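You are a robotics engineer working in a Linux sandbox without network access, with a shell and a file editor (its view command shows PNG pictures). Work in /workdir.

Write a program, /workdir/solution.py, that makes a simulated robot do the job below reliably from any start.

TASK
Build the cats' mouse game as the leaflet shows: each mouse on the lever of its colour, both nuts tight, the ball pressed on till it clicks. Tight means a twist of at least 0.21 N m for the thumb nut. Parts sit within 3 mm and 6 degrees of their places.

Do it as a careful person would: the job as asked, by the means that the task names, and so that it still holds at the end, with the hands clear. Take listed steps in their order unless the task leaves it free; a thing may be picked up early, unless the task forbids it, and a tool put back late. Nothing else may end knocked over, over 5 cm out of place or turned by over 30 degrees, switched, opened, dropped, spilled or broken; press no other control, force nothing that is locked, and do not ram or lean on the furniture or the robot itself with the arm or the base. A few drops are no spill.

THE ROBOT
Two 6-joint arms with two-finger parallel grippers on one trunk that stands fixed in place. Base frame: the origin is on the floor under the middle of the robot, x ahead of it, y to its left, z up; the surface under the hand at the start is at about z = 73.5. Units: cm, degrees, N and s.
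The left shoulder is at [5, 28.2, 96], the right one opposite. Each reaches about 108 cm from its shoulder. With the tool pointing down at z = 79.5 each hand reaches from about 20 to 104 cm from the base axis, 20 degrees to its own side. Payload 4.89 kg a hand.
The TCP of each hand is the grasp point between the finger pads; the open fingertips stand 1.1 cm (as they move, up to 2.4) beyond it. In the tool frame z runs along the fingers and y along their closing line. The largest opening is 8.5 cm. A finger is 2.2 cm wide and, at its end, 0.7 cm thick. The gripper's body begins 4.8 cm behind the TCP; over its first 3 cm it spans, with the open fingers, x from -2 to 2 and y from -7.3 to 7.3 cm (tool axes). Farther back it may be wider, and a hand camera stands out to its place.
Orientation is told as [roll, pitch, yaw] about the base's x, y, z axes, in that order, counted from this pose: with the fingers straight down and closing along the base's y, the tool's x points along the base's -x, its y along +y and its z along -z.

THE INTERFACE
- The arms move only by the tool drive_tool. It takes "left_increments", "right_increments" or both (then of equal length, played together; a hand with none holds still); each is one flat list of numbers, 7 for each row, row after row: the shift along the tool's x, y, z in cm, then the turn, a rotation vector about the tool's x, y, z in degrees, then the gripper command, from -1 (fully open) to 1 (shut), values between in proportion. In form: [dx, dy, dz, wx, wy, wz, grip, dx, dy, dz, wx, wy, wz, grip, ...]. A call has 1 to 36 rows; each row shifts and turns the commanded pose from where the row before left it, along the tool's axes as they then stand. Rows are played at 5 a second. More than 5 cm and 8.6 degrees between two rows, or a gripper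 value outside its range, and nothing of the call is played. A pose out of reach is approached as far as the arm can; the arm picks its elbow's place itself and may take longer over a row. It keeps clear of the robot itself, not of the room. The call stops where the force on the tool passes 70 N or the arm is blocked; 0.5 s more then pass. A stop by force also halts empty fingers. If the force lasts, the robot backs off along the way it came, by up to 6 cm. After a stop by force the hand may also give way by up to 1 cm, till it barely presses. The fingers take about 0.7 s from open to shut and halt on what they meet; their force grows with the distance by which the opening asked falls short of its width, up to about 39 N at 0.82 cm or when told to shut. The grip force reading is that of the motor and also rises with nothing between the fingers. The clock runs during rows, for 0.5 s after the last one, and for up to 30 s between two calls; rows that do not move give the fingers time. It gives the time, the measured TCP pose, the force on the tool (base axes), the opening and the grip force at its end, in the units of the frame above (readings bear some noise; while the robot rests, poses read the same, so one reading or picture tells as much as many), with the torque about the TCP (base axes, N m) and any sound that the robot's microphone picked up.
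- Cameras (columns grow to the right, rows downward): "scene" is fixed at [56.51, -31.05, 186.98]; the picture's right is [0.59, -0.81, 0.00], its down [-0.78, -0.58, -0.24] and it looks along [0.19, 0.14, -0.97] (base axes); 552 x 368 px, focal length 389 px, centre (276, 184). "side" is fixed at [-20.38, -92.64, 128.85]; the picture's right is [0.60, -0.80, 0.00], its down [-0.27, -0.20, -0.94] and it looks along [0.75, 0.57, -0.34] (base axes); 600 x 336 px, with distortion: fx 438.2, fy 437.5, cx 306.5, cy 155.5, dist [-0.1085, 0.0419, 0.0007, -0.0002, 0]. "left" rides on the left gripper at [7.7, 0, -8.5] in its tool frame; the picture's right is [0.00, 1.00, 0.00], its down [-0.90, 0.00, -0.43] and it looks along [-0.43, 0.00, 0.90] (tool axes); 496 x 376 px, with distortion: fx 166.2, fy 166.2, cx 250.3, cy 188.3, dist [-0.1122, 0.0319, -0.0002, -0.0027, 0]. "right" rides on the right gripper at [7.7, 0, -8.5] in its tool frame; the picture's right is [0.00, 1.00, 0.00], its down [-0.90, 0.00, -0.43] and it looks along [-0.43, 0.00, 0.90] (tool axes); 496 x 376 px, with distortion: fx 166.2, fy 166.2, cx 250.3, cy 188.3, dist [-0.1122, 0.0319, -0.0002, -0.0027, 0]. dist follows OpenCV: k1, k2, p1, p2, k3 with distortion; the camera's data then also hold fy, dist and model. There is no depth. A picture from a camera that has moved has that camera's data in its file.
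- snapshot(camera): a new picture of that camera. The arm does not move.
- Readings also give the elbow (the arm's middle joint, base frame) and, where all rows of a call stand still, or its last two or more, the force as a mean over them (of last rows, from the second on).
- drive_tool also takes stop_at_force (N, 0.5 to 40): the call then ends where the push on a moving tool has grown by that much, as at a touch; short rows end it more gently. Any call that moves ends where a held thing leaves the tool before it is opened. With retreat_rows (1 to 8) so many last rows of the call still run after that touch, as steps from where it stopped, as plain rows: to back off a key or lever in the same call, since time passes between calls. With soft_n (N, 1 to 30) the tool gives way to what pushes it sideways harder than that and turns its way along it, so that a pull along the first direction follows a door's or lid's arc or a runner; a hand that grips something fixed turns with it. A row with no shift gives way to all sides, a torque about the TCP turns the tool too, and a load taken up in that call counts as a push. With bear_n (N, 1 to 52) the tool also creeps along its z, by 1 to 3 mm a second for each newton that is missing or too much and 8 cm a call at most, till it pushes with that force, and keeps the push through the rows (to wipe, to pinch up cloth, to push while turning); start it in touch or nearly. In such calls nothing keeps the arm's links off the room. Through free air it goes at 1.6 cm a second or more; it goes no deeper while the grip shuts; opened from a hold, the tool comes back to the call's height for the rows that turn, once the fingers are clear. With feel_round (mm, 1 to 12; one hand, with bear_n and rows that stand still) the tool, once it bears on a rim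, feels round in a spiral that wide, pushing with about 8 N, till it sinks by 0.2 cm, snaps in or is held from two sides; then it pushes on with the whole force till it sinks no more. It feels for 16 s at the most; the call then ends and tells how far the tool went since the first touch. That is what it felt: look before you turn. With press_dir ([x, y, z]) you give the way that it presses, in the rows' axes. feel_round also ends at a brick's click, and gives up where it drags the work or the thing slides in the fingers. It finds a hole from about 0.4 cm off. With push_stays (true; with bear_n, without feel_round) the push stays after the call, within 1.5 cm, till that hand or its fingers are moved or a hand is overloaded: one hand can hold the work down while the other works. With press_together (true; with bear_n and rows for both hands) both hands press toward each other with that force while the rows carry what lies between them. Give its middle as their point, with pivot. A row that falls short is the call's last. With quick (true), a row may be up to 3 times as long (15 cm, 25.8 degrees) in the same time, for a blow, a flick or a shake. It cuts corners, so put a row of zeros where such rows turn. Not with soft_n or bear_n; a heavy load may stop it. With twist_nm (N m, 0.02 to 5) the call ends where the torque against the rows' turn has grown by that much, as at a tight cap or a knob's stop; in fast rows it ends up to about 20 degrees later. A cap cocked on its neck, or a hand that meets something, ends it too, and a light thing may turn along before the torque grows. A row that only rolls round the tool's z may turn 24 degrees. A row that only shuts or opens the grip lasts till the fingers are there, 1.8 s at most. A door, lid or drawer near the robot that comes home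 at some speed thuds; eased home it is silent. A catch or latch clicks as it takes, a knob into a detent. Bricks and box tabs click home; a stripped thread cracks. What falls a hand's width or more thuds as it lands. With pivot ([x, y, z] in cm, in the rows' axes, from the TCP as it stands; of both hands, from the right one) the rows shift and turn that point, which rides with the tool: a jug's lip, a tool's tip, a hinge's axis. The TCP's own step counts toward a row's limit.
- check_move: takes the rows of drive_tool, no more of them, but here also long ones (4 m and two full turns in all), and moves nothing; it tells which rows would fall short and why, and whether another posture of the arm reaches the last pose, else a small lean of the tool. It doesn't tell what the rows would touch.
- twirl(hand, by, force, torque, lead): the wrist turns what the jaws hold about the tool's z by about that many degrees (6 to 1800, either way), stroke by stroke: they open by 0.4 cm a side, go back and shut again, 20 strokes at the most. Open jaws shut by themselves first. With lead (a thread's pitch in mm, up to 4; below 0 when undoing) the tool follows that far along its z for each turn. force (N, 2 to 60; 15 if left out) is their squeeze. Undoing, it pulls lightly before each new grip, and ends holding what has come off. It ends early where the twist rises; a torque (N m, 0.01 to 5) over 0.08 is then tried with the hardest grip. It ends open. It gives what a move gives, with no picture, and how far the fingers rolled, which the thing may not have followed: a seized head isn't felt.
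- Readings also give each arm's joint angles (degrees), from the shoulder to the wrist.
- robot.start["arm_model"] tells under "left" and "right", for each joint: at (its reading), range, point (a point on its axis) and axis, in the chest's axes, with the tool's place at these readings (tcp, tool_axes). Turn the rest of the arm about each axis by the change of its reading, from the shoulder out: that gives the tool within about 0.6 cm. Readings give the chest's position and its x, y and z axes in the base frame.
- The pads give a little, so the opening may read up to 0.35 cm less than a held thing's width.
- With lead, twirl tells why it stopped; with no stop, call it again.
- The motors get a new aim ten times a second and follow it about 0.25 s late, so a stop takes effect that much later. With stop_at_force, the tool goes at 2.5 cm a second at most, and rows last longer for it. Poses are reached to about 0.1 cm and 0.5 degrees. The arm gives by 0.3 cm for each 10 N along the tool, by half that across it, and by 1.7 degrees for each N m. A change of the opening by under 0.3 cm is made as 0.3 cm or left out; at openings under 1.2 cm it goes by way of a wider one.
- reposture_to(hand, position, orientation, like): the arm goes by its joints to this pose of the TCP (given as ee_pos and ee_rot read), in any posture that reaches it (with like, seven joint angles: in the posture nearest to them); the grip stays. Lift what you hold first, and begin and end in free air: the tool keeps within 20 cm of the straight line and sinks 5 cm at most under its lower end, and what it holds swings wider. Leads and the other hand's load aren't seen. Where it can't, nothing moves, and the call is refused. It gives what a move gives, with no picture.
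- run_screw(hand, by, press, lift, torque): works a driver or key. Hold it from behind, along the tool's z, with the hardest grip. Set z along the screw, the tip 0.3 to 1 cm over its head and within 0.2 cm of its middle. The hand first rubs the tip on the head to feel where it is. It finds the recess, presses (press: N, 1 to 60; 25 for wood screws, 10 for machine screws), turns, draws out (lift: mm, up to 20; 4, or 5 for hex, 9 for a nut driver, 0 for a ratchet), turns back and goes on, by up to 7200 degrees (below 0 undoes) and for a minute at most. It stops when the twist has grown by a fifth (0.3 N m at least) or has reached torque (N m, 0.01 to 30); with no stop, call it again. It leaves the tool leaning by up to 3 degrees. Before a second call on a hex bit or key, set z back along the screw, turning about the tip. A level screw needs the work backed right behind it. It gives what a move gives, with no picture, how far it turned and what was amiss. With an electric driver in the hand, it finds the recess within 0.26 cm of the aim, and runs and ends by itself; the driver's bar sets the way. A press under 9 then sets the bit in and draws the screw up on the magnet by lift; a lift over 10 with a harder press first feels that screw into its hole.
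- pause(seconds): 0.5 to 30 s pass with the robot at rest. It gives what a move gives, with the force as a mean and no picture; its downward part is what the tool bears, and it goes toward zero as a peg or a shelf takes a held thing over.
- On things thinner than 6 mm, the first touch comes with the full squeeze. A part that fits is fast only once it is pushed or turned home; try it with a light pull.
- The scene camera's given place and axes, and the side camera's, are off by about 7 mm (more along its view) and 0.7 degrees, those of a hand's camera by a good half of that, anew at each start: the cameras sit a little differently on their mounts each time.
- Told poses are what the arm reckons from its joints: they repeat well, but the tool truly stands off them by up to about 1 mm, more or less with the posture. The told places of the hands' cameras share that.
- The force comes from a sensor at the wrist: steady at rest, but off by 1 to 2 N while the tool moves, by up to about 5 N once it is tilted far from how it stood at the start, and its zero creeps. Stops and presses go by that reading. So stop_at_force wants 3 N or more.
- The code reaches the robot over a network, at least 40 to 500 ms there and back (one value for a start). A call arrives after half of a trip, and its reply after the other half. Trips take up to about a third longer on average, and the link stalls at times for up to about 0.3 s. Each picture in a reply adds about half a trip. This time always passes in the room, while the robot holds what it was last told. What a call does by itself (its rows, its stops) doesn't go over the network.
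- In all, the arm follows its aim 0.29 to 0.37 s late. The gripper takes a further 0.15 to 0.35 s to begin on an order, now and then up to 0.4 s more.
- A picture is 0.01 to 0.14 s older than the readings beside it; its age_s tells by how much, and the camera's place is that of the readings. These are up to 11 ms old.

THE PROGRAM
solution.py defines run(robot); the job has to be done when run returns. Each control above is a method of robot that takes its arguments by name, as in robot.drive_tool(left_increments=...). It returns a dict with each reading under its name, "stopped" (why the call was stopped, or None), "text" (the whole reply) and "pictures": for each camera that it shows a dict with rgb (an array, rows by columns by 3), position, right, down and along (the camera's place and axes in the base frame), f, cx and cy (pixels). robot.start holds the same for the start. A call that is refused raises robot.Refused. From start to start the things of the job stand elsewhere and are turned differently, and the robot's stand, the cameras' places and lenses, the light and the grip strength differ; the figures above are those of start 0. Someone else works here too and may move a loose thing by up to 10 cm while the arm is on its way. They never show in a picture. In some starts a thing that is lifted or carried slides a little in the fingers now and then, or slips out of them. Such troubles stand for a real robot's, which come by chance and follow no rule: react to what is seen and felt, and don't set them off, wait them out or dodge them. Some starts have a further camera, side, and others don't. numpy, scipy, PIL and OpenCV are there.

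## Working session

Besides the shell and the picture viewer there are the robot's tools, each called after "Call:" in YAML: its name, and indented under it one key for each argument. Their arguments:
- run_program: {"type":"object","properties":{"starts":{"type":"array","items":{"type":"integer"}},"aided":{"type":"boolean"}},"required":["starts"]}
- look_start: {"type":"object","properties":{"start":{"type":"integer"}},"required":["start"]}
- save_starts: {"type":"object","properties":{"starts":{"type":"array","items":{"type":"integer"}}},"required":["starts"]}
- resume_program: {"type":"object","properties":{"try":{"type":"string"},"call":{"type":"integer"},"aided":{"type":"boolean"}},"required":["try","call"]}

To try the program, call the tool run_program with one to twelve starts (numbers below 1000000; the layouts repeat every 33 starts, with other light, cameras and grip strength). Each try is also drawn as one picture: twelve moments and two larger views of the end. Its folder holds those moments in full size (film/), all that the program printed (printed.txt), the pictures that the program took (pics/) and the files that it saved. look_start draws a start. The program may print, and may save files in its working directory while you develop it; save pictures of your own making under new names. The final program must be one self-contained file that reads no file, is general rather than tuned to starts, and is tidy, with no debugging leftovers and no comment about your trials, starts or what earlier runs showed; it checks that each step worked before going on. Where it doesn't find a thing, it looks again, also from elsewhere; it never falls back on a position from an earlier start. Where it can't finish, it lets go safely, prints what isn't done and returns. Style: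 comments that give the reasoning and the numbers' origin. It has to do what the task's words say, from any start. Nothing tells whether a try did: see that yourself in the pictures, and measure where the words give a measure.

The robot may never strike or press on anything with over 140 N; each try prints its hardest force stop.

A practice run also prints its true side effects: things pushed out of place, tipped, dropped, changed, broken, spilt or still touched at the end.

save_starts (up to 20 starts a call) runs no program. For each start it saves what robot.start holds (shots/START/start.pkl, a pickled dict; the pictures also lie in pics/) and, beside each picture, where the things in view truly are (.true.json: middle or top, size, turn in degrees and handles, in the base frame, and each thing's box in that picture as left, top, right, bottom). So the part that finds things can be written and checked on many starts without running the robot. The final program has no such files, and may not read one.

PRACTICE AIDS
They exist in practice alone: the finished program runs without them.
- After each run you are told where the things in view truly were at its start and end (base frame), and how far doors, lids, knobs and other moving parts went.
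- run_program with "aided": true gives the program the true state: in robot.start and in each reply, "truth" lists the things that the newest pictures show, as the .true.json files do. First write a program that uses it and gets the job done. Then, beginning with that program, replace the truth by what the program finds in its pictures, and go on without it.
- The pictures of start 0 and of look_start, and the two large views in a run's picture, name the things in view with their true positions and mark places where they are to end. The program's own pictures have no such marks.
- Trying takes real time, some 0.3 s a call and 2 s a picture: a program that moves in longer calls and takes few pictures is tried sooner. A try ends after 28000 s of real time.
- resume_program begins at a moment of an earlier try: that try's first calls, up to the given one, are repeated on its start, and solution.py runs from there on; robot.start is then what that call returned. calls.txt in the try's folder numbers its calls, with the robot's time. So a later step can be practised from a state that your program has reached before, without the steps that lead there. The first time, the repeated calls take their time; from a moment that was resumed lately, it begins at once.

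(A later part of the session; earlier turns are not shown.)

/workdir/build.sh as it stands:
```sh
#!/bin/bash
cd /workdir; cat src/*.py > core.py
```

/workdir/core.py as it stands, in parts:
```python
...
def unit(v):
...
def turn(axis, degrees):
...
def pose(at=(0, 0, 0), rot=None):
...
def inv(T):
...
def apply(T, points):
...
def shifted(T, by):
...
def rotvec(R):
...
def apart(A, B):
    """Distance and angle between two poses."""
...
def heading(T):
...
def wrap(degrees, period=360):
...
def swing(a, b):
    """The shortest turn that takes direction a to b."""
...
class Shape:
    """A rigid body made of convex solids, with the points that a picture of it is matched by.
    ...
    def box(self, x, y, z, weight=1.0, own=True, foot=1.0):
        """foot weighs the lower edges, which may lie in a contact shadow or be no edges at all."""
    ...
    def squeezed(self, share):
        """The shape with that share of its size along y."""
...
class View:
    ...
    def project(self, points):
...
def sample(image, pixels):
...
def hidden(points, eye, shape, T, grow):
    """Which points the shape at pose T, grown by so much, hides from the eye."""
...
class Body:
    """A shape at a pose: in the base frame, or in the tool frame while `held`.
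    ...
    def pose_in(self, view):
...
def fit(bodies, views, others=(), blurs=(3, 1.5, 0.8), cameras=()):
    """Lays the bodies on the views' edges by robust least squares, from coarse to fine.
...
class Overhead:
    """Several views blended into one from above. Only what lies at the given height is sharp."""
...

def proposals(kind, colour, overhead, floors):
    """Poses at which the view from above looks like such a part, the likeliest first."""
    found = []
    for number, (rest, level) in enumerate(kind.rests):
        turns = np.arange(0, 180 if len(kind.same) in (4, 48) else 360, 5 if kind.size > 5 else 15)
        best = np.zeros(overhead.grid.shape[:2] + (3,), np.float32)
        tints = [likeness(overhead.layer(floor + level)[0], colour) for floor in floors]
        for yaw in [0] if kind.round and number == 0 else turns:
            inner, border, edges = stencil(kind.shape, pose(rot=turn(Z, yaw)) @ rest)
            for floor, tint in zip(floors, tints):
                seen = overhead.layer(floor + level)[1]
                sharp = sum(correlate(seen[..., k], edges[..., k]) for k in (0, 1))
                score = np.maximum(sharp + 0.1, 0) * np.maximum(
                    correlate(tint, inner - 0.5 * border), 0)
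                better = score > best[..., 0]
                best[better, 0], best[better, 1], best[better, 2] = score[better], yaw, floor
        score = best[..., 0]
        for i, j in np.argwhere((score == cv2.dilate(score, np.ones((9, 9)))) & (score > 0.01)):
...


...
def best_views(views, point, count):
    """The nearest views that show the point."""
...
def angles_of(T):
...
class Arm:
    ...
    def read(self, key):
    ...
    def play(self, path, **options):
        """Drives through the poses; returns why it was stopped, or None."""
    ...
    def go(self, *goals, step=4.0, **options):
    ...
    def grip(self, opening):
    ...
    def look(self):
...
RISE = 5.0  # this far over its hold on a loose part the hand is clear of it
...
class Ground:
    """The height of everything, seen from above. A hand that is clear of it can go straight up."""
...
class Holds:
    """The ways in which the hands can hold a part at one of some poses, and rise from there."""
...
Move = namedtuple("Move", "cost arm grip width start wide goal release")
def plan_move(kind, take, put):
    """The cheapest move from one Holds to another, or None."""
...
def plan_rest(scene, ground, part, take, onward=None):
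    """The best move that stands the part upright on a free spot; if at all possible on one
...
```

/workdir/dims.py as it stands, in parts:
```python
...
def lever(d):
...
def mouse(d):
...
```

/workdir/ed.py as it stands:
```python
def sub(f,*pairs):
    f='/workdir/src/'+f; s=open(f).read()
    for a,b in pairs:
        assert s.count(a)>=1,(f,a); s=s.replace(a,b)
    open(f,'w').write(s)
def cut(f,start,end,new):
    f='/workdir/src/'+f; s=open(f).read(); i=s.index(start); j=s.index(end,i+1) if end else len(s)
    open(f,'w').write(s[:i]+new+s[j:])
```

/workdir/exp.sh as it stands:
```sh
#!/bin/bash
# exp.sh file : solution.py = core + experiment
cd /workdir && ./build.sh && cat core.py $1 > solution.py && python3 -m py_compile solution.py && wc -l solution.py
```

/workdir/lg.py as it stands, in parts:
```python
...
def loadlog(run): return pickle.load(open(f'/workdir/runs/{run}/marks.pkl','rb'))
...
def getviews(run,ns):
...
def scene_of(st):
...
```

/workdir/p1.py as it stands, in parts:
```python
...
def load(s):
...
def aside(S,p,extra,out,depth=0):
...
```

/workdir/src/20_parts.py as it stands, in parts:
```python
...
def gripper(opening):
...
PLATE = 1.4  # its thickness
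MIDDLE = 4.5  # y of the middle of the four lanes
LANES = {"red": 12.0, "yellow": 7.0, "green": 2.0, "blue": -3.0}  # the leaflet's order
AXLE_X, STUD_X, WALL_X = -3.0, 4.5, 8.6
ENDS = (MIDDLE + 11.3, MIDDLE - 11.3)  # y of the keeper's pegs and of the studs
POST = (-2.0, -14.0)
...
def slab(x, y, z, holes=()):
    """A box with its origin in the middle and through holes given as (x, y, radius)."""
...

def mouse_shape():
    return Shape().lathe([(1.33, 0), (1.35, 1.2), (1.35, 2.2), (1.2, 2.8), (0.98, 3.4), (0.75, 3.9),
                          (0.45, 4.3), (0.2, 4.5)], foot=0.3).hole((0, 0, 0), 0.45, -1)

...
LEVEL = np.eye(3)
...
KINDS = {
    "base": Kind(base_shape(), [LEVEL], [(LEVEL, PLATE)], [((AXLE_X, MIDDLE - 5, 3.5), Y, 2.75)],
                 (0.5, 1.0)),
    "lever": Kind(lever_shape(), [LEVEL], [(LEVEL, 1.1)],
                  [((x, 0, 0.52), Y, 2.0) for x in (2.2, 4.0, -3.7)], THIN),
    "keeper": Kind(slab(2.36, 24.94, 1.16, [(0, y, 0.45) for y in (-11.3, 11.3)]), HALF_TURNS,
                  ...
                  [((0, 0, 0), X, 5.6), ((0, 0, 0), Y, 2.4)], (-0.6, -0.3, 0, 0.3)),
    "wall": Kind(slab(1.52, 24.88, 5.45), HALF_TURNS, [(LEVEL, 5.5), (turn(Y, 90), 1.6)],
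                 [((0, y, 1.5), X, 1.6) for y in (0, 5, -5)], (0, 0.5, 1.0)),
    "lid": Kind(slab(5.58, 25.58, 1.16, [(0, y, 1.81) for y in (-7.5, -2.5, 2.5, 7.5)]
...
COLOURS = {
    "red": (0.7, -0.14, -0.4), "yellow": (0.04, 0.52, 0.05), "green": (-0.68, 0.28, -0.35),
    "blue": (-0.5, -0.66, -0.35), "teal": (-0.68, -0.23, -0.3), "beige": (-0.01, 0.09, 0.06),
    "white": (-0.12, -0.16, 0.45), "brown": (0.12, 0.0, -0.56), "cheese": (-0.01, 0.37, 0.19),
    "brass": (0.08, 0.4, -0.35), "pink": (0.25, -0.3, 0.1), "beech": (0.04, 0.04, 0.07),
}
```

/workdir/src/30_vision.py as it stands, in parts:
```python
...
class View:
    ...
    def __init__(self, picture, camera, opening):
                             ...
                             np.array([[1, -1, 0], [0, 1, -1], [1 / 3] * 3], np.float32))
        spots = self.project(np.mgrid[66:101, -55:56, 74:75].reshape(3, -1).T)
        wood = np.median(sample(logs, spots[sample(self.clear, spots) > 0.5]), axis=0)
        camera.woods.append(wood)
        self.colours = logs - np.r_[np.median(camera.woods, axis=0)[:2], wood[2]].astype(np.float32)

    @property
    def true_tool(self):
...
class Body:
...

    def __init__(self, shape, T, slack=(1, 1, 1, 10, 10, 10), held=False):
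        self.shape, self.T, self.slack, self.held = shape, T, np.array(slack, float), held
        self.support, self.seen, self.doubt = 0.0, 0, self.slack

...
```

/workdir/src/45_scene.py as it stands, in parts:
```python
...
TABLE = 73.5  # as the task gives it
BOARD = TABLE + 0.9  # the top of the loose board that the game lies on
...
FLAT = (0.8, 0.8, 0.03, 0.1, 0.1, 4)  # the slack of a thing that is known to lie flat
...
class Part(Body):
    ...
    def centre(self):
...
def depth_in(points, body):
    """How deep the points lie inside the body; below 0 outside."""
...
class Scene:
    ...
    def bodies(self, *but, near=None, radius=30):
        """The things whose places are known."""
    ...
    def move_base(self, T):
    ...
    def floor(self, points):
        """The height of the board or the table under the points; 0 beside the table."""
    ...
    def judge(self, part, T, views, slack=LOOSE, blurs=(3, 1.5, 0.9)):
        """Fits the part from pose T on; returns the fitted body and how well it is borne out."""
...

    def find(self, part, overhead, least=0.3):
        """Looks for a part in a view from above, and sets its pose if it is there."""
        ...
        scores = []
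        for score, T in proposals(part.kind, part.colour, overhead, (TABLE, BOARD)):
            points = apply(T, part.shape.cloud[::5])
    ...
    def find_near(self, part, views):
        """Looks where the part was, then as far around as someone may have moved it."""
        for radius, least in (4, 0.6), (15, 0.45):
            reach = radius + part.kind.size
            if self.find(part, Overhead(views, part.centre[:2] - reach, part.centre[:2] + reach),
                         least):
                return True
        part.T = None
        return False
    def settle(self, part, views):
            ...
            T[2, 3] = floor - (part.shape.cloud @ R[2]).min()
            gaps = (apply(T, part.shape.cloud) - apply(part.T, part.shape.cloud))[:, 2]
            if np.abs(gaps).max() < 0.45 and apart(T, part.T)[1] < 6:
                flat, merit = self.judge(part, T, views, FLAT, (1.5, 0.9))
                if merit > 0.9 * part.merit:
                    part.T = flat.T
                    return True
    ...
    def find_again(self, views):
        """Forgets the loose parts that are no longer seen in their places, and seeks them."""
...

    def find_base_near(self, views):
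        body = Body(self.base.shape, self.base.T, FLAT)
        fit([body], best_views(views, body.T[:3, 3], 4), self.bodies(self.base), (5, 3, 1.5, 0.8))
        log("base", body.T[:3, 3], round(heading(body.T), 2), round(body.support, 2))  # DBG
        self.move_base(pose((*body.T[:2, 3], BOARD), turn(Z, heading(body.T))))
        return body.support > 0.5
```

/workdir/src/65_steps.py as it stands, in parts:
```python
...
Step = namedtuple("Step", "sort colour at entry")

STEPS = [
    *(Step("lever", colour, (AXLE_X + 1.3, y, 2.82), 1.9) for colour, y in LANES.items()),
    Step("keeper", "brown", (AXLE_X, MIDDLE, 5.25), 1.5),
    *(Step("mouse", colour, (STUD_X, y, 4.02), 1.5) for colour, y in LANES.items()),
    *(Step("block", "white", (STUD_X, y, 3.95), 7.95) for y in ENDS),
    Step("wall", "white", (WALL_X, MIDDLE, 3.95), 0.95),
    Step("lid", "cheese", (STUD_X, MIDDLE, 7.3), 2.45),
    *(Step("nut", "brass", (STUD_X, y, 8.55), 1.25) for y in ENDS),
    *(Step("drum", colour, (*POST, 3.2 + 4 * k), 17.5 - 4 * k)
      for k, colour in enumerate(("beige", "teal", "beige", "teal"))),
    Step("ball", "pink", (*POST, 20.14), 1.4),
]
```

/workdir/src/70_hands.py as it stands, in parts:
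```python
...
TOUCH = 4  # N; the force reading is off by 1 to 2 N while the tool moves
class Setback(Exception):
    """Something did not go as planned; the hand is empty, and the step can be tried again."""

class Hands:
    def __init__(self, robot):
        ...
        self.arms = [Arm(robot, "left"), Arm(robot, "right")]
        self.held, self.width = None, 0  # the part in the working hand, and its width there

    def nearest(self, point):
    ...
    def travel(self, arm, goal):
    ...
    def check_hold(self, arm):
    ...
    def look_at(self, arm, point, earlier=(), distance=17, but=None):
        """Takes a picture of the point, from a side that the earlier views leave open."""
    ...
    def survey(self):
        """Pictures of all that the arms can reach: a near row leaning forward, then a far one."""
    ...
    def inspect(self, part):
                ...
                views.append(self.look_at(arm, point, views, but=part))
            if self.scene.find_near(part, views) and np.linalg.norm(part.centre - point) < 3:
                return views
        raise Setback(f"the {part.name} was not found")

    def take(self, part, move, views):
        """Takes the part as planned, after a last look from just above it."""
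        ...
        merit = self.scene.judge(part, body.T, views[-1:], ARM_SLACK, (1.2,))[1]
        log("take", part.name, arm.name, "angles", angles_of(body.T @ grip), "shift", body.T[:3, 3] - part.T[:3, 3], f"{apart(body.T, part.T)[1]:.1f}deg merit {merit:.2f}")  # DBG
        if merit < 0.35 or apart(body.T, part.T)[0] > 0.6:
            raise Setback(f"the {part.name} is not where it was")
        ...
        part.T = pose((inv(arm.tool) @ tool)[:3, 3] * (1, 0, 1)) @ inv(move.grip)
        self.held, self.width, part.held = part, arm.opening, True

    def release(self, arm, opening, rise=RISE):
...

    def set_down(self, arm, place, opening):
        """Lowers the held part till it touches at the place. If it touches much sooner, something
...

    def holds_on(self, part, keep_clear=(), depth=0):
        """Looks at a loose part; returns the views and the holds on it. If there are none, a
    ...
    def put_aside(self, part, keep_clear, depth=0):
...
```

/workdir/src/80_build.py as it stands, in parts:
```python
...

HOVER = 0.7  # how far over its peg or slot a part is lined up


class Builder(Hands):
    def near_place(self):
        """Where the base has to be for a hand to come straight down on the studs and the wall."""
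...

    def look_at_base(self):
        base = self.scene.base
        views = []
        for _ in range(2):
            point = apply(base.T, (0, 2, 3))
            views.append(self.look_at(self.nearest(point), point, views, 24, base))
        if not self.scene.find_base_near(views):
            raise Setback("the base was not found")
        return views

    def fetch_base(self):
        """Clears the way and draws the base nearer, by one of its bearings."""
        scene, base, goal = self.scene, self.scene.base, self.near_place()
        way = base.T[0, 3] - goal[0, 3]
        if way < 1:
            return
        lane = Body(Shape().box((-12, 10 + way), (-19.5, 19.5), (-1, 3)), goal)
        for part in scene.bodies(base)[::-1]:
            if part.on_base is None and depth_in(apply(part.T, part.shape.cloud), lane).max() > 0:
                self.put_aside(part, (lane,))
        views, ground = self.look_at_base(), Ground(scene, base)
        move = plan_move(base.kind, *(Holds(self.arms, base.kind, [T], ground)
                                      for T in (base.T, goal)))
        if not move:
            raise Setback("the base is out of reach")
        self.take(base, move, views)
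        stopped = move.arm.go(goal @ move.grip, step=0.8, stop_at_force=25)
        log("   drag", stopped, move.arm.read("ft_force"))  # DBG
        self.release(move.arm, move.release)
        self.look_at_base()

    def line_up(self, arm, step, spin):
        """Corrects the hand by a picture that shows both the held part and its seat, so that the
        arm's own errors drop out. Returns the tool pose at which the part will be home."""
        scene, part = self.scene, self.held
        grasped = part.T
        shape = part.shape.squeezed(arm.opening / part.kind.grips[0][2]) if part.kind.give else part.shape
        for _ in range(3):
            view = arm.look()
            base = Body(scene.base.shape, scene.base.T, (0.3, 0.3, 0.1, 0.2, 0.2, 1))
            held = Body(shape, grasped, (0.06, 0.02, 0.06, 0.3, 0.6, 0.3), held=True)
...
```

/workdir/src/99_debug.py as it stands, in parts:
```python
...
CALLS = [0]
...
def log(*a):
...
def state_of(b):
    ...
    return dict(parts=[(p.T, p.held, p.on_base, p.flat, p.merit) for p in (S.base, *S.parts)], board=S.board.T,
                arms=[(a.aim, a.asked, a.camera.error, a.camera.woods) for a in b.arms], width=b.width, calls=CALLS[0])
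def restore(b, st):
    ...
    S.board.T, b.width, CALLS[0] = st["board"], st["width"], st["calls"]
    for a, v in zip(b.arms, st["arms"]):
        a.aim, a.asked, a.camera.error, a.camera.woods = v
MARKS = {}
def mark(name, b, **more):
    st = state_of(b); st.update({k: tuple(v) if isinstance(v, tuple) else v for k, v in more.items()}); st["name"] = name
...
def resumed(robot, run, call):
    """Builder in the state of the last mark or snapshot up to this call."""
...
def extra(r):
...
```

View /workdir/tmp/a.png

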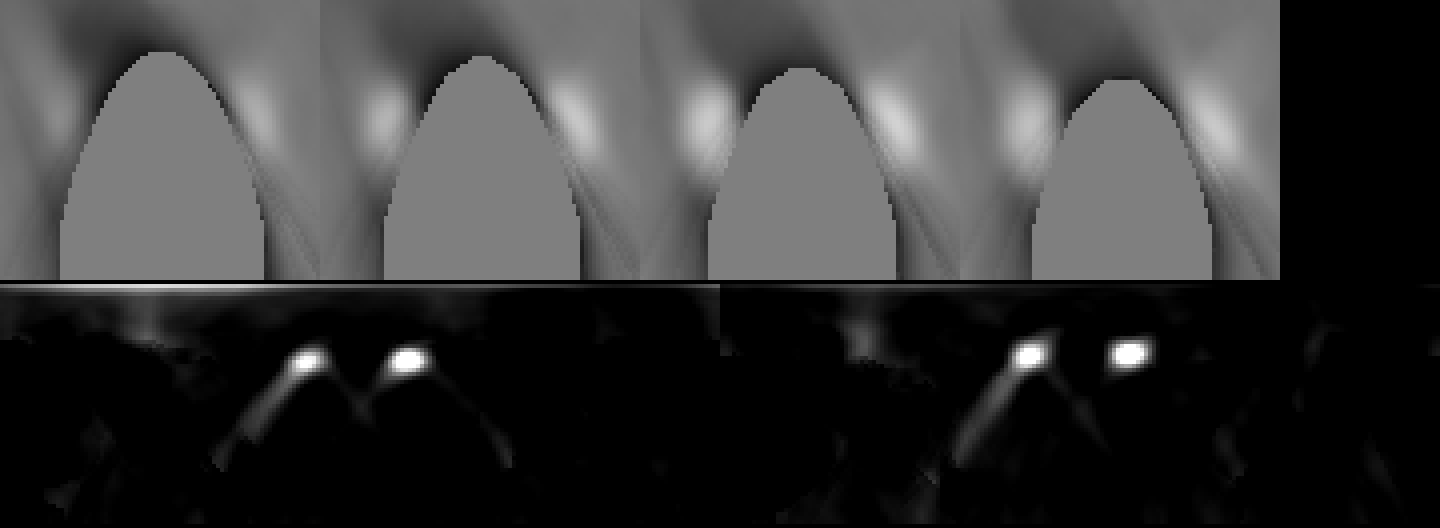

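```bash
cd /workdir && cat >> src/40_find.py <<'EOF'


def facing(mouse, views):
    """The pose of a fitted mouse, spun about its own axis so that its eyes and ears fit too."""
    spins = np.array([pose(rot=turn(Z, a)) for a in range(-180, 180)])
    score = np.zeros(len(spins))
    for view in views:
        T, eye = mouse.pose_in(view), view.eye[:3, 3]
        scale = view.focal[0] / np.linalg.norm(T[:3, 3] - eye)  # pixels to the cm
        off = view.colours[..., :2] - COLOURS["ear"][:2]
        pink, dark = np.exp(-np.sum(off * off, 2) / 0.125), 0.5 - view.colours[..., 2] / 5
        # Each counts by how it stands out from a patch some times its size, against what a sure
        # find gives: where one is due in plain sight but is missing, that speaks against the spin.
        for marks, image, patch, sure in (EARS, pink, 1.6, 0.4), (EYES, dark, 0.8, 0.05):
            image = np.clip(255 * image, 0, 255).astype(np.uint8)
            around = cv2.medianBlur(image, int(patch * scale) // 2 * 2 + 1)
            points = np.vstack([apply(T @ S, marks) for S in spins])
            found = sample((image.astype(np.float32) - around) / 255 / sure, view.project(points))
            seen = ~(hidden(points, eye, mouse.shape, T, -0.05)
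                     | hidden(points, eye, gripper(view.opening), view.true_tool, 0.1))
            score += np.reshape(seen * (np.clip(found, 0, 2) - 0.2), (len(spins), -1)).mean(1)
    mouse.score = gaussian_filter1d(score, 2, mode="wrap")  # DBG
    return mouse.T @ spins[np.argmax(gaussian_filter1d(score, 2, mode="wrap"))]
EOF
python3 - <<'EOF'
from ed import *
sub('20_parts.py',('''def mouse_shape():
''','''# Points on a mouse's ears and eyes. It looks along -x, at the paw of its lever.
EARS = np.array([(0.5, side * y, z) for side in (1, -1)
                 for y, z in ((1.05, 3.65), (1.1, 3.4), (1.3, 3.5), (1.3, 3.2))])
EYES = np.array([(-0.88, side * 0.41, 3.59) for side in (1, -1)])


def mouse_shape():
'''),('''"beech": (0.04, 0.04, 0.07),
''','''"beech": (0.04, 0.04, 0.07),
    "ear": (0.12, -0.28, 0.2),
'''))
EOF
./build.sh; cat > b5.py <<'EOF'
from lg import *
import time
for run,col,T,ns,h in pickle.load(open('tmp/mice.pkl','rb')):
    V=getviews(run,[*ns,h]); out=[]
    for sel in (V[:2],V[:-1],*[[v] for v in V[:-1]]):
        b=Body(KINDS['mouse'].shape,T); t=time.time(); e=heading(facing(b,sel))-heading(T); k=b.score.argmax(); far=np.roll(b.score,-k)[30:-30].max()
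        out.append(f'{wrap(e):5.0f} ({b.score.max():.2f}/{far:.2f})')
    v=V[-1]; S=scene_of(v.state); p=[p for p in S.parts if p.held][0]
    p0=[q for q in scene_of(V[-2].state).parts if q.name==p.name][0]
    b=Body(p.shape,p.T,(.06,.02,.06,.3,.6,.3),True); fit([b],[v]); b.T=b.T@pose(rot=turn(Z,heading(T)-heading(p0.T)))
    e=rotvec((inv(b.T)@facing(b,[v]))[:3,:3])[2]; k=b.score.argmax(); far=np.roll(b.score,-k)[30:-30].max()
    print(run[4:],col.ljust(6),*out,f'| held {e:.0f} ({b.score.max():.2f}/{far:.2f})',round(time.time()-t,2))
EOF
python3 b5.py
```

```text
start8 red       -1 (1.94/0.50)     0 (2.94/0.62)    -1 (1.50/0.70)     2 (0.45/0.04)     3 (1.02/0.41) | held 107 (0.42/0.39) 0.08
start8 yellow    -2 (4.19/1.14)    -1 (7.27/2.13)    -2 (2.05/0.99)    -2 (2.14/0.66)     0 (1.66/0.83)     2 (1.57/0.47) | held 15 (1.25/0.84) 0.07
start8 green      1 (2.80/1.26)     0 (3.95/1.33)     3 (1.64/0.66)     0 (1.24/0.70)    -2 (1.26/0.27) | held -7 (1.66/0.70) 0.07
start8 blue      -1 (4.20/1.30)    -2 (7.05/2.38)    -2 (2.57/1.07)     0 (1.67/0.65)    -3 (1.87/0.94)    -4 (1.04/0.51) | held 0 (1.64/0.61) 0.07
start2 red       -1 (2.03/1.07)    -2 (3.31/1.19)    -5 (1.11/1.03)     3 (1.13/0.31)    -4 (1.34/0.73) | held 7 (1.33/0.47) 0.07
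start2 yellow    -2 (2.07/0.50)    -1 (3.61/1.55)    -1 (1.29/0.84)    -4 (0.87/0.58)     1 (0.54/0.43)     1 (1.07/0.63) | held -1 (1.63/0.60) 0.07
start2 green     -1 (1.48/0.22)     0 (2.59/0.42)    -8 (0.72/0.37)     1 (1.06/0.39)     0 (1.12/0.20) | held -1 (1.91/0.59) 0.08
start2 blue      -3 (2.13/0.42)    -4 (4.18/1.27)    -4 (1.04/0.46)    -1 (1.12/0.53)    -5 (2.09/0.88) | held -7 (1.77/1.31) 0.08
start22 red        1 (4.70/1.63)     0 (7.51/2.64)     0 (2.42/0.91)     2 (2.33/0.72)     0 (2.83/1.06) | held -1 (3.39/0.87) 0.07
start22 yellow    -1 (4.02/0.99)    -1 (8.48/3.39)    -1 (2.66/1.20)    -1 (1.37/0.62)     0 (2.67/1.39)    -3 (1.85/1.18) | held 0 (2.20/1.14) 0.07
```

```bash
cd /workdir && python3 - <<'EOF'
from ed import *
sub('20_parts.py',
('''[((AXLE_X, MIDDLE - 5, 3.5), Y, 2.75)],
                 (0.5, 1.0)),''','''
                 [((AXLE_X, MIDDLE - 5, 3.6), *way) for way in ((Y, 2.75), (X, 2.4))], (0.5, 1.0)),'''),
("[(LEVEL, PLATE)], \n","[(LEVEL, PLATE)],\n"),
("slab(1.52, 24.88, 5.45)","slab(1.55, 24.8, 5.52)"),
("[((0, y, 1.5), X, 1.6) for y in (0, 5, -5)]","[((0, y, 1.5), X, 1.6) for y in (0, 3, -3, 6, -6)]"),
)
sub('30_vision.py',
('''        spots = self.project(np.mgrid[66:101, -55:56, 74:75].reshape(3, -1).T)
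        wood = np.median(sample(logs, spots[sample(self.clear, spots) > 0.5]), axis=0)
        camera.woods.append(wood)
''','''        spots = self.project(np.mgrid[66:101, -55:56, 74:75].reshape(3, -1).T)
        spots = spots[sample(self.clear, spots) > 0.5]
        if len(spots) > 100 or not camera.woods:
            camera.woods.append(np.median(sample(logs, spots), axis=0))
        wood = camera.woods[-1]
'''))
sub('45_scene.py',
('''            gaps = (apply(T, part.shape.cloud) - apply(part.T, part.shape.cloud))[:, 2]
            if np.abs(gaps).max() < 0.45 and apart(T, part.T)[1] < 6:
                flat, merit = self.judge(part, T, views, FLAT, (1.5, 0.9))
                if merit > 0.9 * part.merit:
''','''            points = apply(T, part.shape.cloud)
            gaps = (points - apply(part.T, part.shape.cloud))[:, 2]
            # With no neighbour or edge to lean on it must lie flat, whatever shadows suggest.
            free = np.ptp(self.floor(points)) == 0 and all(
                depth_in(points, b).max() < -0.3
                for b in self.bodies(part, near=T[:3, 3], radius=13) if not b.held)
            if np.abs(gaps).max() < (0.7 if free else 0.45) and apart(T, part.T)[1] < 6 + 4 * free:
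                flat, merit = self.judge(part, T, views, FLAT, (1.5, 0.9))
                if merit > (0.7 if free else 0.9) * part.merit:
'''),
('''    def find(self, part, overhead, least=0.3):''','''    def find(self, part, overhead, least=0.3, floors=(TABLE, BOARD)):'''),
("overhead, (TABLE, BOARD)):","overhead, floors):"),
('''        for radius, least in (4, 0.6), (15, 0.45):
            reach = radius + part.kind.size
            if self.find(part, Overhead(views, part.centre[:2] - reach, part.centre[:2] + reach),
                         least):
                return True
''','''        floors = [TABLE, BOARD]
        if abs(apply(inv(self.base.T), part.centre)[:2] / (14, 22)).max() < 1:
            floors += [BOARD + z for z in (PLATE, 2.8, 4.2, 5.9, 8.1)]  # it may lie on the game
        for radius, least in (4, 0.6), (15, 0.45):
            reach = radius + part.kind.size
            if self.find(part, Overhead(views, part.centre[:2] - reach, part.centre[:2] + reach),
                         least, floors):
                return True
'''))
cut('45_scene.py','    def find_base_near',None,'''    def find_base_near(self, views):
        """Follows the base where it was nudged, or finds it as far off as it may have been put."""
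        before = self.base.T

        def tried(T):
            self.move_base(T)
            body = Body(self.base.shape, T, FLAT)
            fit([body], best_views(views, T[:3, 3], 4), self.bodies(self.base), (6, 3, 1.5, 0.8))
            return body.support * min(body.seen / 100, 1), body.T

        fits = [tried(before)]
        if fits[0][0] < 0.62:
            overhead = Overhead(views, before[:2, 3] - 32, before[:2, 3] + 32)
            fits += [tried(T) for T in [
                T for _, T in proposals(self.base.kind, self.base.colour, overhead, [BOARD])
                if apart(T, before)[0] < 14 and apart(T, before)[1] < 70][:5]]
        support, T = max(fits, key=lambda entry: entry[0])
        log("base", T[:3, 3], round(heading(T), 2), np.array([f[0] for f in fits]))  # DBG
        self.move_base(pose((*T[:2, 3], BOARD), turn(Z, heading(T))) if support > 0.5 else before)
        return support > 0.5
''')
cut('65_steps.py','STEPS = [',None,'''STEPS = [
    *(Step("lever", colour, (AXLE_X + 1.3, y, 2.82), 1.9) for colour, y in LANES.items()),
    Step("keeper", "brown", (AXLE_X, MIDDLE, 5.3), 1.5),
    *(Step("mouse", colour, (STUD_X, y, 4.02), 1.5) for colour, y in LANES.items()),
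    *(Step("block", "white", (STUD_X, y, 4.15), 7.8) for y in ENDS),
    Step("wall", "white", (WALL_X, MIDDLE, 4.15), 0.8),
    Step("lid", "cheese", (STUD_X, MIDDLE, 7.5), 2.3),
    *(Step("nut", "brass", (STUD_X, y, 8.75), 1.1) for y in ENDS),
    *(Step("drum", colour, (*POST, 3.4 + 4 * k), 17.4 - 4 * k)
      for k, colour in enumerate(("beige", "teal", "beige", "teal"))),
    Step("ball", "pink", (*POST, 20.24), 1.4),
]
''')
sub('70_hands.py',
('''    """Something did not go as planned; the hand is empty, and the step can be tried again."""''','''    """Something did not go as planned, and the step is to be tried again."""'''),
('''        self.held, self.width = None, 0  # the part in the working hand, and its width there
''','''        # The part in the working hand, the move that it was taken for, and its width in the grip.
        self.held, self.move, self.width = None, None, 0
'''),
('''            if self.scene.find_near(part, views) and np.linalg.norm(part.centre - point) < 3:
                return views
''','''            if self.scene.find_near(part, views) and np.linalg.norm(part.centre - point) < 3:
                if part.sort == "mouse":
                    part.T = facing(part, views)
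                return views
'''),
('''        log("take",''','''        if part.sort == "mouse":
            body.T = facing(body, views) if part.lean < 5 else pose(body.T[:3, 3], swing(
                part.T[:3, 2], body.T[:3, 2]) @ part.T[:3, :3])
        log("take",'''),
("if merit < 0.35 or apart(body.T, part.T)[0] > 0.6:","if merit < 0.35 or apart(body.T, part.T)[0] > 0.6 or apart(body.T, part.T)[1] > 15:"),
("self.held, self.width, part.held = part, arm.opening, True","self.held, self.move, self.width, part.held = part, move, arm.opening, True"),
)
cut('70_hands.py','    def set_down','    def holds_on','''    def set_down(self, place):
        """Lowers the held part till it touches; returns how far over the place that was."""
        arm, tool = self.move.arm, place @ inv(self.held.T)
        self.travel(arm, shifted(tool, RISE * Z))
        arm.go(shifted(tool, -0.6 * Z), step=0.5, stop_at_force=TOUCH)
        self.check_hold(arm)
        log("   set down", arm.tool[:3, 3] - tool[:3, 3], bool(arm.reply["stopped"]))  # DBG
        return arm.tool[2, 3] - tool[2, 3]

    def put_back(self):
        self.set_down(self.move.start)
        self.release(self.move.arm, self.move.wide)

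    def shift(self, part, move, views):
        """Moves a part to a free spot."""
        self.take(part, move, views)
        if self.set_down(move.goal) < 1:
            self.release(move.arm, move.release)
        else:  # something has been put there meanwhile
            self.put_back()
            self.scene.find_again(self.survey())

''')
cut('80_build.py','    def look_at_base',None,'''    def look_at_base(self):
        base, views = self.scene.base, []
        for _ in range(2):
            point = apply(base.T, (0, 2, 3))
            views.append(self.look_at(self.nearest(point), point, views, 24, base))
        if not self.scene.find_base_near(views):
            self.scene.find_again(self.survey())
            raise Setback("the base was not where it had been")
        return views

    def fetch_base(self):
        """Clears the way and draws the base nearer, by one of its bearings."""
        scene, base, goal = self.scene, self.scene.base, self.near_place()
        way = base.T[0, 3] - goal[0, 3]
        if way < 1 and abs(heading(base.T)) < 10:
            return
        lane = Body(Shape().box((-12, 10 + way), (-19.5, 19.5), (-1, 3)), goal)
        built = [part for part in scene.parts if part.on_base is not None]
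        for part in scene.bodies(base, *built)[::-1]:
            if depth_in(apply(part.T, part.shape.cloud), lane).max() > 0:
                self.put_aside(part, (lane,))
        views = self.look_at_base()
        move = plan_move(base.kind, Holds(self.arms, base.kind, [base.T], Ground(scene, base)),
                         Holds(self.arms, base.kind, [goal], Ground(scene, base, *built)))
        if not move:
            raise Setback("the base is out of reach")
        self.take(base, move, views)
        stopped = move.arm.go(goal @ move.grip, step=0.8, stop_at_force=25)
        log("   drag", stopped, move.arm.read("ft_force"))  # DBG
        self.release(move.arm, move.release)
        self.look_at_base()
        if base.T[0, 3] - goal[0, 3] > 1.5:
            raise Setback("the base did not come along")

    def see_both(self, body, views, *more):
        """Fits the base and a body to the same pictures, so that the arm's errors drop out."""
        scene = self.scene
        base = Body(scene.base.shape, scene.base.T, (0.3, 0.3, 0.1, 0.3, 0.3, 1))
        others = [b for b in scene.bodies(scene.base) if not any(
            b is o.part for o in (body, *more))]
        fit([base, body, *more], views, others, (4, 2, 1, 0.6))
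        if base.support < 0.45:
            raise Setback("the base is not where it was")
        scene.move_base(pose((*base.T[:2, 3], BOARD), turn(Z, heading(base.T))))
        return base

    def line_up(self, arm, step, spin):
        """Corrects the hand over the seat. Returns the tool pose at which the part will be home."""
        scene, part = self.scene, self.held
        grasped, shape = part.T, part.shape
        if part.kind.give:
            shape = shape.squeezed(arm.opening / self.move.width)
        # A mouse's peg is on a lever, and that has some play.
        levers = [p for p in scene.parts if step.sort == "mouse" and p.name == f"{step.colour} lever"]
        for _ in range(4):
            view = arm.look()
            held = Body(shape, grasped, GRIPPED, True, part)
            pegs = [Body(p.shape, p.T, (0.2, 0.2, 0.1, 0.5, 0.5, 1.5), part=p) for p in levers]
            base = self.see_both(held, [view], *pegs)
            seat = base.T @ pose(step.at) @ spin
            for peg in pegs:
                seat[:2, 3] = apply(peg.T, (6.2, 0, 2))[:2]
            home = seat @ inv(held.T)
            up = (step.entry + HOVER) * base.T[:3, 2]
            log("   line up", (home[:3, 3] + up - view.true_tool[:3, 3]), rotvec(home[:3, :3] @ view.true_tool[:3, :3].T), "held", (held.T - grasped)[:3, 3], rotvec(held.T[:3, :3] @ grasped[:3, :3].T), "base", round(base.T[2, 3] - BOARD, 2), rotvec(base.T[:3, :3]), "sup", np.array([b.support for b in (base, held, *pegs)]))  # DBG
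            part.T = held.T
            ends = apply(held.T, part.shape.cloud)
            miss = np.abs(apply(shifted(home, up), ends) - apply(view.true_tool, ends))[:, :2].max()
            arm.go(shifted(home, up) @ inv(view.true_tool) @ arm.aim)
            self.check_hold(arm)
            if miss < 0.25:
                break
        return shifted(arm.aim, -up)

    def lower(self, arm, home, short=0.3):
        """Lowers the part till it touches. Where that is too soon, a firmer push gets it over a
        chamfer or past a rub; if it stays, it bears on a rim, and the hand feels round."""
        down = unit(home[:3, 3] - arm.aim[:3, 3])

        def left():
            return (home[:3, 3] - arm.tool[:3, 3]) @ down

        for _ in range(3):
            for force, pace in (TOUCH, 0.4), (FIRM, 0.2):
                arm.go(shifted(arm.aim, (left() + 0.4) * down), step=pace, stop_at_force=force)
                self.check_hold(arm)
                log("   lower", force, arm.tool[:3, 3] - home[:3, 3], "F", arm.read("ft_force"), "M", arm.read("moment"), bool(arm.reply["stopped"]), *extra(arm.reply)[1:])  # DBG
                if left() < short:
                    return
            arm.play([arm.aim] * 2, bear_n=8, feel_round=3, press_dir=list(down @ arm.aim[:3, :3]))
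            self.check_hold(arm)
            log("   feel", arm.tool[:3, 3] - home[:3, 3], "F", arm.read("ft_force"), [x[:90] for x in extra(arm.reply)])  # DBG
            if left() < short:
                return
        raise Setback(f"the {self.held.name} does not go in")

    def tighten(self, arm, home):
        for _ in range(4):
            reply = self.robot.twirl(hand=arm.name, by=1800, lead=1.25, torque=0.3)
            arm.reply = reply
            log("   twirl", arm.tool[:3, 3] - home[:3, 3], angles_of(arm.tool), extra(reply))  # DBG
            raise SystemExit

    def press_on(self, arm, home):
        raise SystemExit

    def prepare(self, part, step):
        """Returns the move that takes the part to its seat. Where none does so from where it is,
        as it leans, lies or is too far off, it is first stood on a better spot."""
        scene = self.scene
        for _ in range(4):
            views, take = self.holds_on(part)
            ground = Ground(scene, part)
            put = Holds(self.arms, part.kind, [scene.base.T @ pose(step.at)], ground,
                        step.entry + HOVER, 1 if step.sort == "nut" else 56)
            move = plan_move(part.kind, take, put) if part.flat and part.lean < 5 else None
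            log("plan", part.name, part.centre, f"merit {part.merit:.2f} lean {part.lean:.0f} flat {part.flat}", move and round(move.cost, 1))  # DBG
            if move:
                return move, views
            move = plan_rest(scene, ground, part, take, put)
            if not move:
                raise Setback(f"there is no way to bring the {part.name} to its place")
            self.shift(part, move, views)
        raise Setback(f"the {part.name} does not come to stand upright")

    def build_in(self, step):
        scene = self.scene
        self.fetch_base()
        loose = [p for p in scene.parts if p.name == f"{step.colour} {step.sort}" and p.on_base is None]
        part = min(loose, key=lambda p: 999 if p.T is None else
                   np.linalg.norm(p.centre - apply(scene.base.T, step.at)) + 2 * p.lean)
        move, views = self.prepare(part, step)
        arm, spin = move.arm, inv(scene.base.T @ pose(step.at)) @ move.goal
        self.take(part, move, views)
        self.travel(arm, shifted(move.goal @ inv(part.T), (step.entry + HOVER) * Z))
        mark("hover", self, step=step, arm=arm.name, spin=spin)  # DBG
        self.seat(arm, part, step, spin)

    def seat(self, arm, part, step, spin):
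        home = self.line_up(arm, step, spin)
        self.lower(arm, home, 0.3 + step.entry * (step.sort in ("nut", "ball")))
        if step.sort == "nut":
            self.tighten(arm, home)
        if step.sort == "ball":
            self.press_on(arm, home)
        # The light base goes along with the part where the hand has pushed it aside.
        self.scene.move_base(shifted(self.scene.base.T, 0.7 * (arm.tool - home)[:3, 3] * (1, 1, 0)))
        self.release(arm, self.move.release, max(RISE, step.entry + HOVER))
        self.check_seat(arm, part, pose(step.at) @ spin)

    def check_seat(self, arm, part, place):
        """Sees whether the part has stayed in its place; in doubt, also from two other sides."""
        views = [arm.look()]
        while True:
            body = Body(part.shape, self.scene.base.T @ place, (0.2, 0.2, 0.05, 1, 1, 1), part=part)
            base = self.see_both(body, views)
            off, tilt = apart(base.T @ place, body.T)
            log("   seated", (inv(base.T) @ body.T - place)[:3, 3], rotvec((inv(base.T) @ body.T)[:3, :3] @ place[:3, :3].T), f"sup {body.support:.2f} {base.support:.2f} base", base.T[:3, 3], round(heading(base.T), 2))  # DBG
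            if body.support > 0.5 and off < 0.3 and tilt < 5:
                part.on_base = inv(base.T) @ body.T
                self.scene.move_base(self.scene.base.T)
                return
            if len(views) > 1:
                raise Setback(f"the {part.name} does not sit in its place")
            for _ in range(2):
                views.append(self.look_at(arm, part.centre, views, but=part))

    def persist(self, action, *arguments):
        """Does the action; after a setback the hand is emptied and the base is seen anew."""
        for attempt in range(5):
            try:
                if self.held:
                    self.put_back()
                if attempt and self.scene.base.T is not None:
                    self.look_at_base()
                return action(*arguments)
            except Setback as setback:
                print(f"Setback: {setback}.")
        raise Setback("there were too many setbacks")


def run(robot):
    builder = Builder(robot)
    builder.persist(builder.first_look)
    mark("surveyed", builder)  # DBG
    builder.persist(builder.fetch_base)
    for step in STEPS:
        mark("step", builder, step=step)  # DBG
        builder.persist(builder.build_in, step)
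''')
sub('80_build.py',("HOVER = 0.7  # how far over its peg or slot a part is lined up\n","""HOVER = 0.7  # how far over its peg or slot a part is lined up
FIRM = 10  # N; more than feeling round bears with, so that never starts on a part that is sinking
GRIPPED = (0.06, 0.02, 0.06, 0.3, 0.6, 0.3)  # how far a part may be off where it was taken
"""))
sub('30_vision.py',("def __init__(self, shape, T, slack=(1, 1, 1, 10, 10, 10), held=False):\n        self.shape, self.T, self.slack, self.held = shape, T, np.array(slack, float), held\n",
"def __init__(self, shape, T, slack=(1, 1, 1, 10, 10, 10), held=False, part=None):\n        self.shape, self.T, self.slack, self.held = shape, T, np.array(slack, float), held\n        self.part = part  # the part that this is a trial of\n"))
sub('99_debug.py',("width=b.width, calls=CALLS[0])","width=b.width, calls=CALLS[0],\n                move=b.move and tuple(b.move._replace(arm=b.arms.index(b.move.arm))))"),
('''    for a, v in zip(b.arms, st["arms"]):''','''    if st.get("move"): m = Move(*st["move"]); b.move = m._replace(arm=b.arms[m.arm])
    for a, v in zip(b.arms, st["arms"]):'''))
EOF
cat > exp/rest.py <<'EOF'
@guarded
def run(robot):
    b,st=resumed(robot,'012_start8',344)
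    b.arms[0].camera.error=np.array([-0.18,0.09,0.65,0.18,0.2,0.62]); b.arms[1].camera.error=np.array([-0.33,0.05,0.38,-0.15,-0.08,0.32])
    for p in b.scene.parts:
        if p.on_base is not None:
            s=min((s for s in STEPS if f"{s.colour} {s.sort}"==p.name),key=lambda s:np.linalg.norm(p.on_base[:3,3]-s.at))
            p.on_base=pose(s.at,turn(Z,round(heading(p.on_base)/180)*180))
    b.scene.move_base(b.scene.base.T); b.look_at_base()
    for step in STEPS[12:]:
        mark("step", b, step=step)
        b.persist(b.build_in, step)
EOF
./exp.sh exp/rest.py
```

```text
1835 solution.py
```

Call:
resume_program:
  try: "012_start8"
  call: 344
  aided: true

```text
start 8: the program ran to its end; ended at 1403 s after 266 calls; force stops 0; side effects: none; picture: runs/013_start8/film.png
truly, at the start (base frame, cm): beech base middle [88.7, -18.0, 83.8], turned -90.0 degrees; red lever middle [91.0, 13.8, 75.7], turned -90.0 degrees; red mouse middle [78.2, -39.4, 76.6], turned -171.0 degrees; yellow lever middle [91.0, 6.3, 75.7], turned -90.0 degrees; yellow mouse middle [74.7, 14.3, 76.6], turned -157.0 degrees; green lever middle [91.0, -42.3, 75.7], turned -90.0 degrees; green mouse middle [77.2, -51.6, 76.6], turned 178.0 degrees; blue lever middle [91.0, -49.8, 75.7], turned -90.0 degrees; blue mouse middle [78.2, 6.3, 76.6], turned -90.0 degrees; keeper bar middle [80.4, 21.1, 75.0], turned -179.0 degrees; back wall middle [97.4, -60.5, 77.1], turned -30.0 degrees; side block middle [63.4, -4.8, 76.2], turned -124.0 degrees; side block middle [63.5, 18.2, 76.2], turned -4.0 degrees; cheese lid middle [72.1, -18.6, 75.0], turned -90.0 degrees; beige sisal drum middle [79.8, 27.7, 76.3], turned 90.0 degrees; teal sisal drum middle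 [64.6, -40.9, 76.0], turned -32.0 degrees
truly, at the end (base frame, cm): beech base middle [81.6, -18.7, 83.8], turned -88.0 degrees; red lever middle [79.6, -6.9, 78.6], turned -90.0 degrees; red mouse middle [85.9, -6.9, 80.7], turned -174.0 degrees; yellow lever middle [79.8, -11.7, 78.6], turned -88.0 degrees; yellow mouse middle [86.0, -11.5, 80.7], turned -146.0 degrees; green lever middle [79.9, -16.7, 78.6], turned -88.0 degrees; green mouse middle [86.2, -16.6, 80.7], turned -169.0 degrees; blue lever middle [80.1, -21.7, 78.6], turned -88.0 degrees; blue mouse middle [86.2, -21.5, 80.7], turned -92.0 degrees; keeper bar middle [78.6, -14.2, 79.7], turned 92.0 degrees; back wall middle [90.1, -14.0, 78.6], turned 91.0 degrees; side block middle [85.7, -2.8, 78.6], turned -89.0 degrees; side block middle [86.2, -25.5, 78.6], turned 91.0 degrees; cheese lid middle [85.8, -71.8, 74.1], turned -180.0 degrees; beige sisal drum middle [79.8, 27.7, 76.3], turned 90.0 degrees; teal sisal drum middle [64.5, -40.9, 76.0], turned -32.0 degrees
it nan
[518]    width 5.6 5.6 off [-0.01 -0.01 -0.01] [-0.05  0.27  0.19] F [-1.4 -0.2 -0.5] None
[520]    set down [ 0.06 -0.01  0.1 ] True
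[526] plan cheese lid [ 85.89 -71.86  74.18] merit nan lean 1 flat False None
[529] take cheese lid right angles [-0.12  0.24  0.12] shift [0.02 0.03 0.01] 0.3deg merit nan
[532]    width 5.6 5.6 off [ 0.01 -0.    0.05] [-0.27  0.04 -0.32] F [-1.2 -0.2 -0.8] None
[534]    set down [ 0.04 -0.04  0.12] True
[540] plan cheese lid [ 85.86 -71.89  74.18] merit nan lean 1 flat False None
[543] take cheese lid right angles [-0.18  0.25 -0.08] shift [0.01 0.02 0.  ] 0.3deg merit nan
[546]    width 5.6 5.6 off [-0.06 -0.03 -0.  ] [-0.02  0.05  0.08] F [-1.2  0.3  0.7] None
[548]    set down [-0.06  0.01  0.12] True
Setback: the cheese lid does not come to stand upright.
[554] base [ 81.53 -18.73  74.42] 1.38 [0.74]
[558] plan cheese lid [ 85.77 -71.82  74.17] merit nan lean 1 flat False None
[561] take cheese lid right angles [-0.27  0.23 -0.04] shift [0.03 0.01 0.  ] 0.3deg merit nan
[564]    width 5.6 5.6 off [-0.1  -0.08  0.02] [-0.23 -0.07 -0.26] F [-2.1 -0.4  3. ] None
[566]    set down [-0.01  0.02  0.08] True
[572] plan cheese lid [ 85.83 -71.84  74.2 ] merit nan lean 1 flat False None
[575] take cheese lid right angles [-0.16  0.26  0.22] shift [0.02 0.02 0.  ] 0.3deg merit nan
[578]    width 5.6 5.6 off [-0.03 -0.   -0.04] [ 0.16 -0.14  0.08] F [-1.2 -0.4 -0.7] None
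[580]    set down [ 0.02 -0.04  0.08] True
[586] plan cheese lid [ 85.76 -71.85  74.2 ] merit nan lean 0 flat False None
[589] take cheese lid right angles [-0.1   0.26 -0.32] shift [ 0.03  0.02 -0.01] 0.3deg merit nan
[592]    width 5.6 5.6 off [-0.08 -0.06 -0.01] [-0.   -0.04  0.32] F [-1.3  0.  -0.6] None
[594]    set down [-0.06  0.05  0.11] True
[600] plan cheese lid [ 85.76 -71.8   74.19] merit nan lean 0 flat False None
[603] take cheese lid right angles [-0.09  0.28 -0.33] shift [0.03 0.03 0.  ] 0.3deg merit nan
[606]    width 5.6 5.6 off [-0.07 -0.06 -0.05] [0.09 0.08 0.23] F [-1.6 -0.2  0.5] None
[608]    set down [-0.03  0.07  0.14] True
Setback: the cheese lid does not come to stand upright.
Traceback (most recent call last):
  File "solution.py", line 1798, in run
    try: f(robot)
         ~^^^^^^^
  File "solution.py", line 1835, in run
    b.persist(b.build_in, step)
    ~~~~~~~~~^^^^^^^^^^^^^^^^^^
  File "solution.py", line 1730, in persist
    raise Setback("there were too many setbacks")
<run_path>.Setback: there were too many setbacks
```

```bash
cd /workdir && python3 - <<'EOF'
from lg import *
M,L=loadlog('012_start8')
for a in M[344]['arms']: w=np.array(a[3]); print(w.shape,np.isnan(w).any(1).sum(),np.nanmedian(w,0))
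EOF
head -12 runs/013_start8/printed.txt | cut -c1-220; ls runs | tail -3; grep -n "def lower" src/80_build.py
```

```text
(31, 3) 0 [-0.23 -0.02  4.73]
(79, 3) 4 [0.03 0.13 4.86]
[348] base [ 81.59 -18.71  74.4 ] 1.26 [0.73]
[348] ===== step ('lid', 'cheese') t=820
[352] plan cheese lid [ 77.93 -71.79  74.19] merit nan lean 0 flat False None
[355] take cheese lid right angles [-0.05  0.24  0.06] shift [ 0.01  0.01 -0.01] 0.2deg merit nan
[358]    width 5.6 5.6 off [-0.11 -0.07 -0.06] [-0.15  0.14 -0.06] F [-1.2 -0.1 -0.5] None
[360]    set down [ 0.01 -0.06  0.1 ] True
[366] plan cheese lid [ 89.85 -71.9   74.16] merit nan lean 0 flat False None
[369] take cheese lid right angles [  0.42   0.23 -15.06] shift [0.02 0.   0.02] 0.1deg merit nan
[372]    width 5.6 5.6 off [-0.05 -0.03  0.02] [0.08 0.13 0.27] F [-1.6  0.5 -0.5] None
[374]    set down [-0.06  0.02  0.09] True
[380] plan cheese lid [ 87.75 -71.81  74.2 ] merit nan lean 0 flat False None
[383] take cheese lid right angles [-0.1   0.24 -0.52] shift [ 0.02  0.02 -0.01] 0.2deg merit nan
012_start2
012_start8
013_start8
96:    def lower(self, arm, home, short=0.3):
```

```bash
cd /workdir && ls -l --time-style=full-iso runs/013_start8/ | cut -c30-; ls -l --time-style=full-iso runs/013_start8/views | sed -n '2p;3p;$p' | cut -c30-; python3 - <<'EOF'
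from ed import *
sub('99_debug.py',("        a.aim, a.asked, a.camera.error, a.camera.woods = v\n","        a.aim, a.asked, a.camera.error, a.camera.woods = v\n        a.camera.woods = [w for w in a.camera.woods if not np.isnan(w).any()]\n"))
EOF
sed -i 's/        b.persist(b.build_in, step)/        b.build_in(step)/' exp/rest.py; ./exp.sh exp/rest.py
```

```text
723 1970-01-01 00:00:00.000000000 +0000 calls.txt
096 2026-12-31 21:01:33.372119226 +0000 film
355 1970-01-01 00:00:00.000000000 +0000 film.png
372 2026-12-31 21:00:58.988117775 +0000 marks.pkl
096 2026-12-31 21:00:43.159492432 +0000 pics
331 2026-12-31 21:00:58.976117775 +0000 printed.txt
844 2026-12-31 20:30:33.097809386 +0000 solution.py
096 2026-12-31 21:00:43.164117108 +0000 views
92 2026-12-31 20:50:46.128091926 +0000 346.png
78 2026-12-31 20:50:51.220092141 +0000 348.png
94 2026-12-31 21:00:43.168117108 +0000 603.png
1836 solution.py
```

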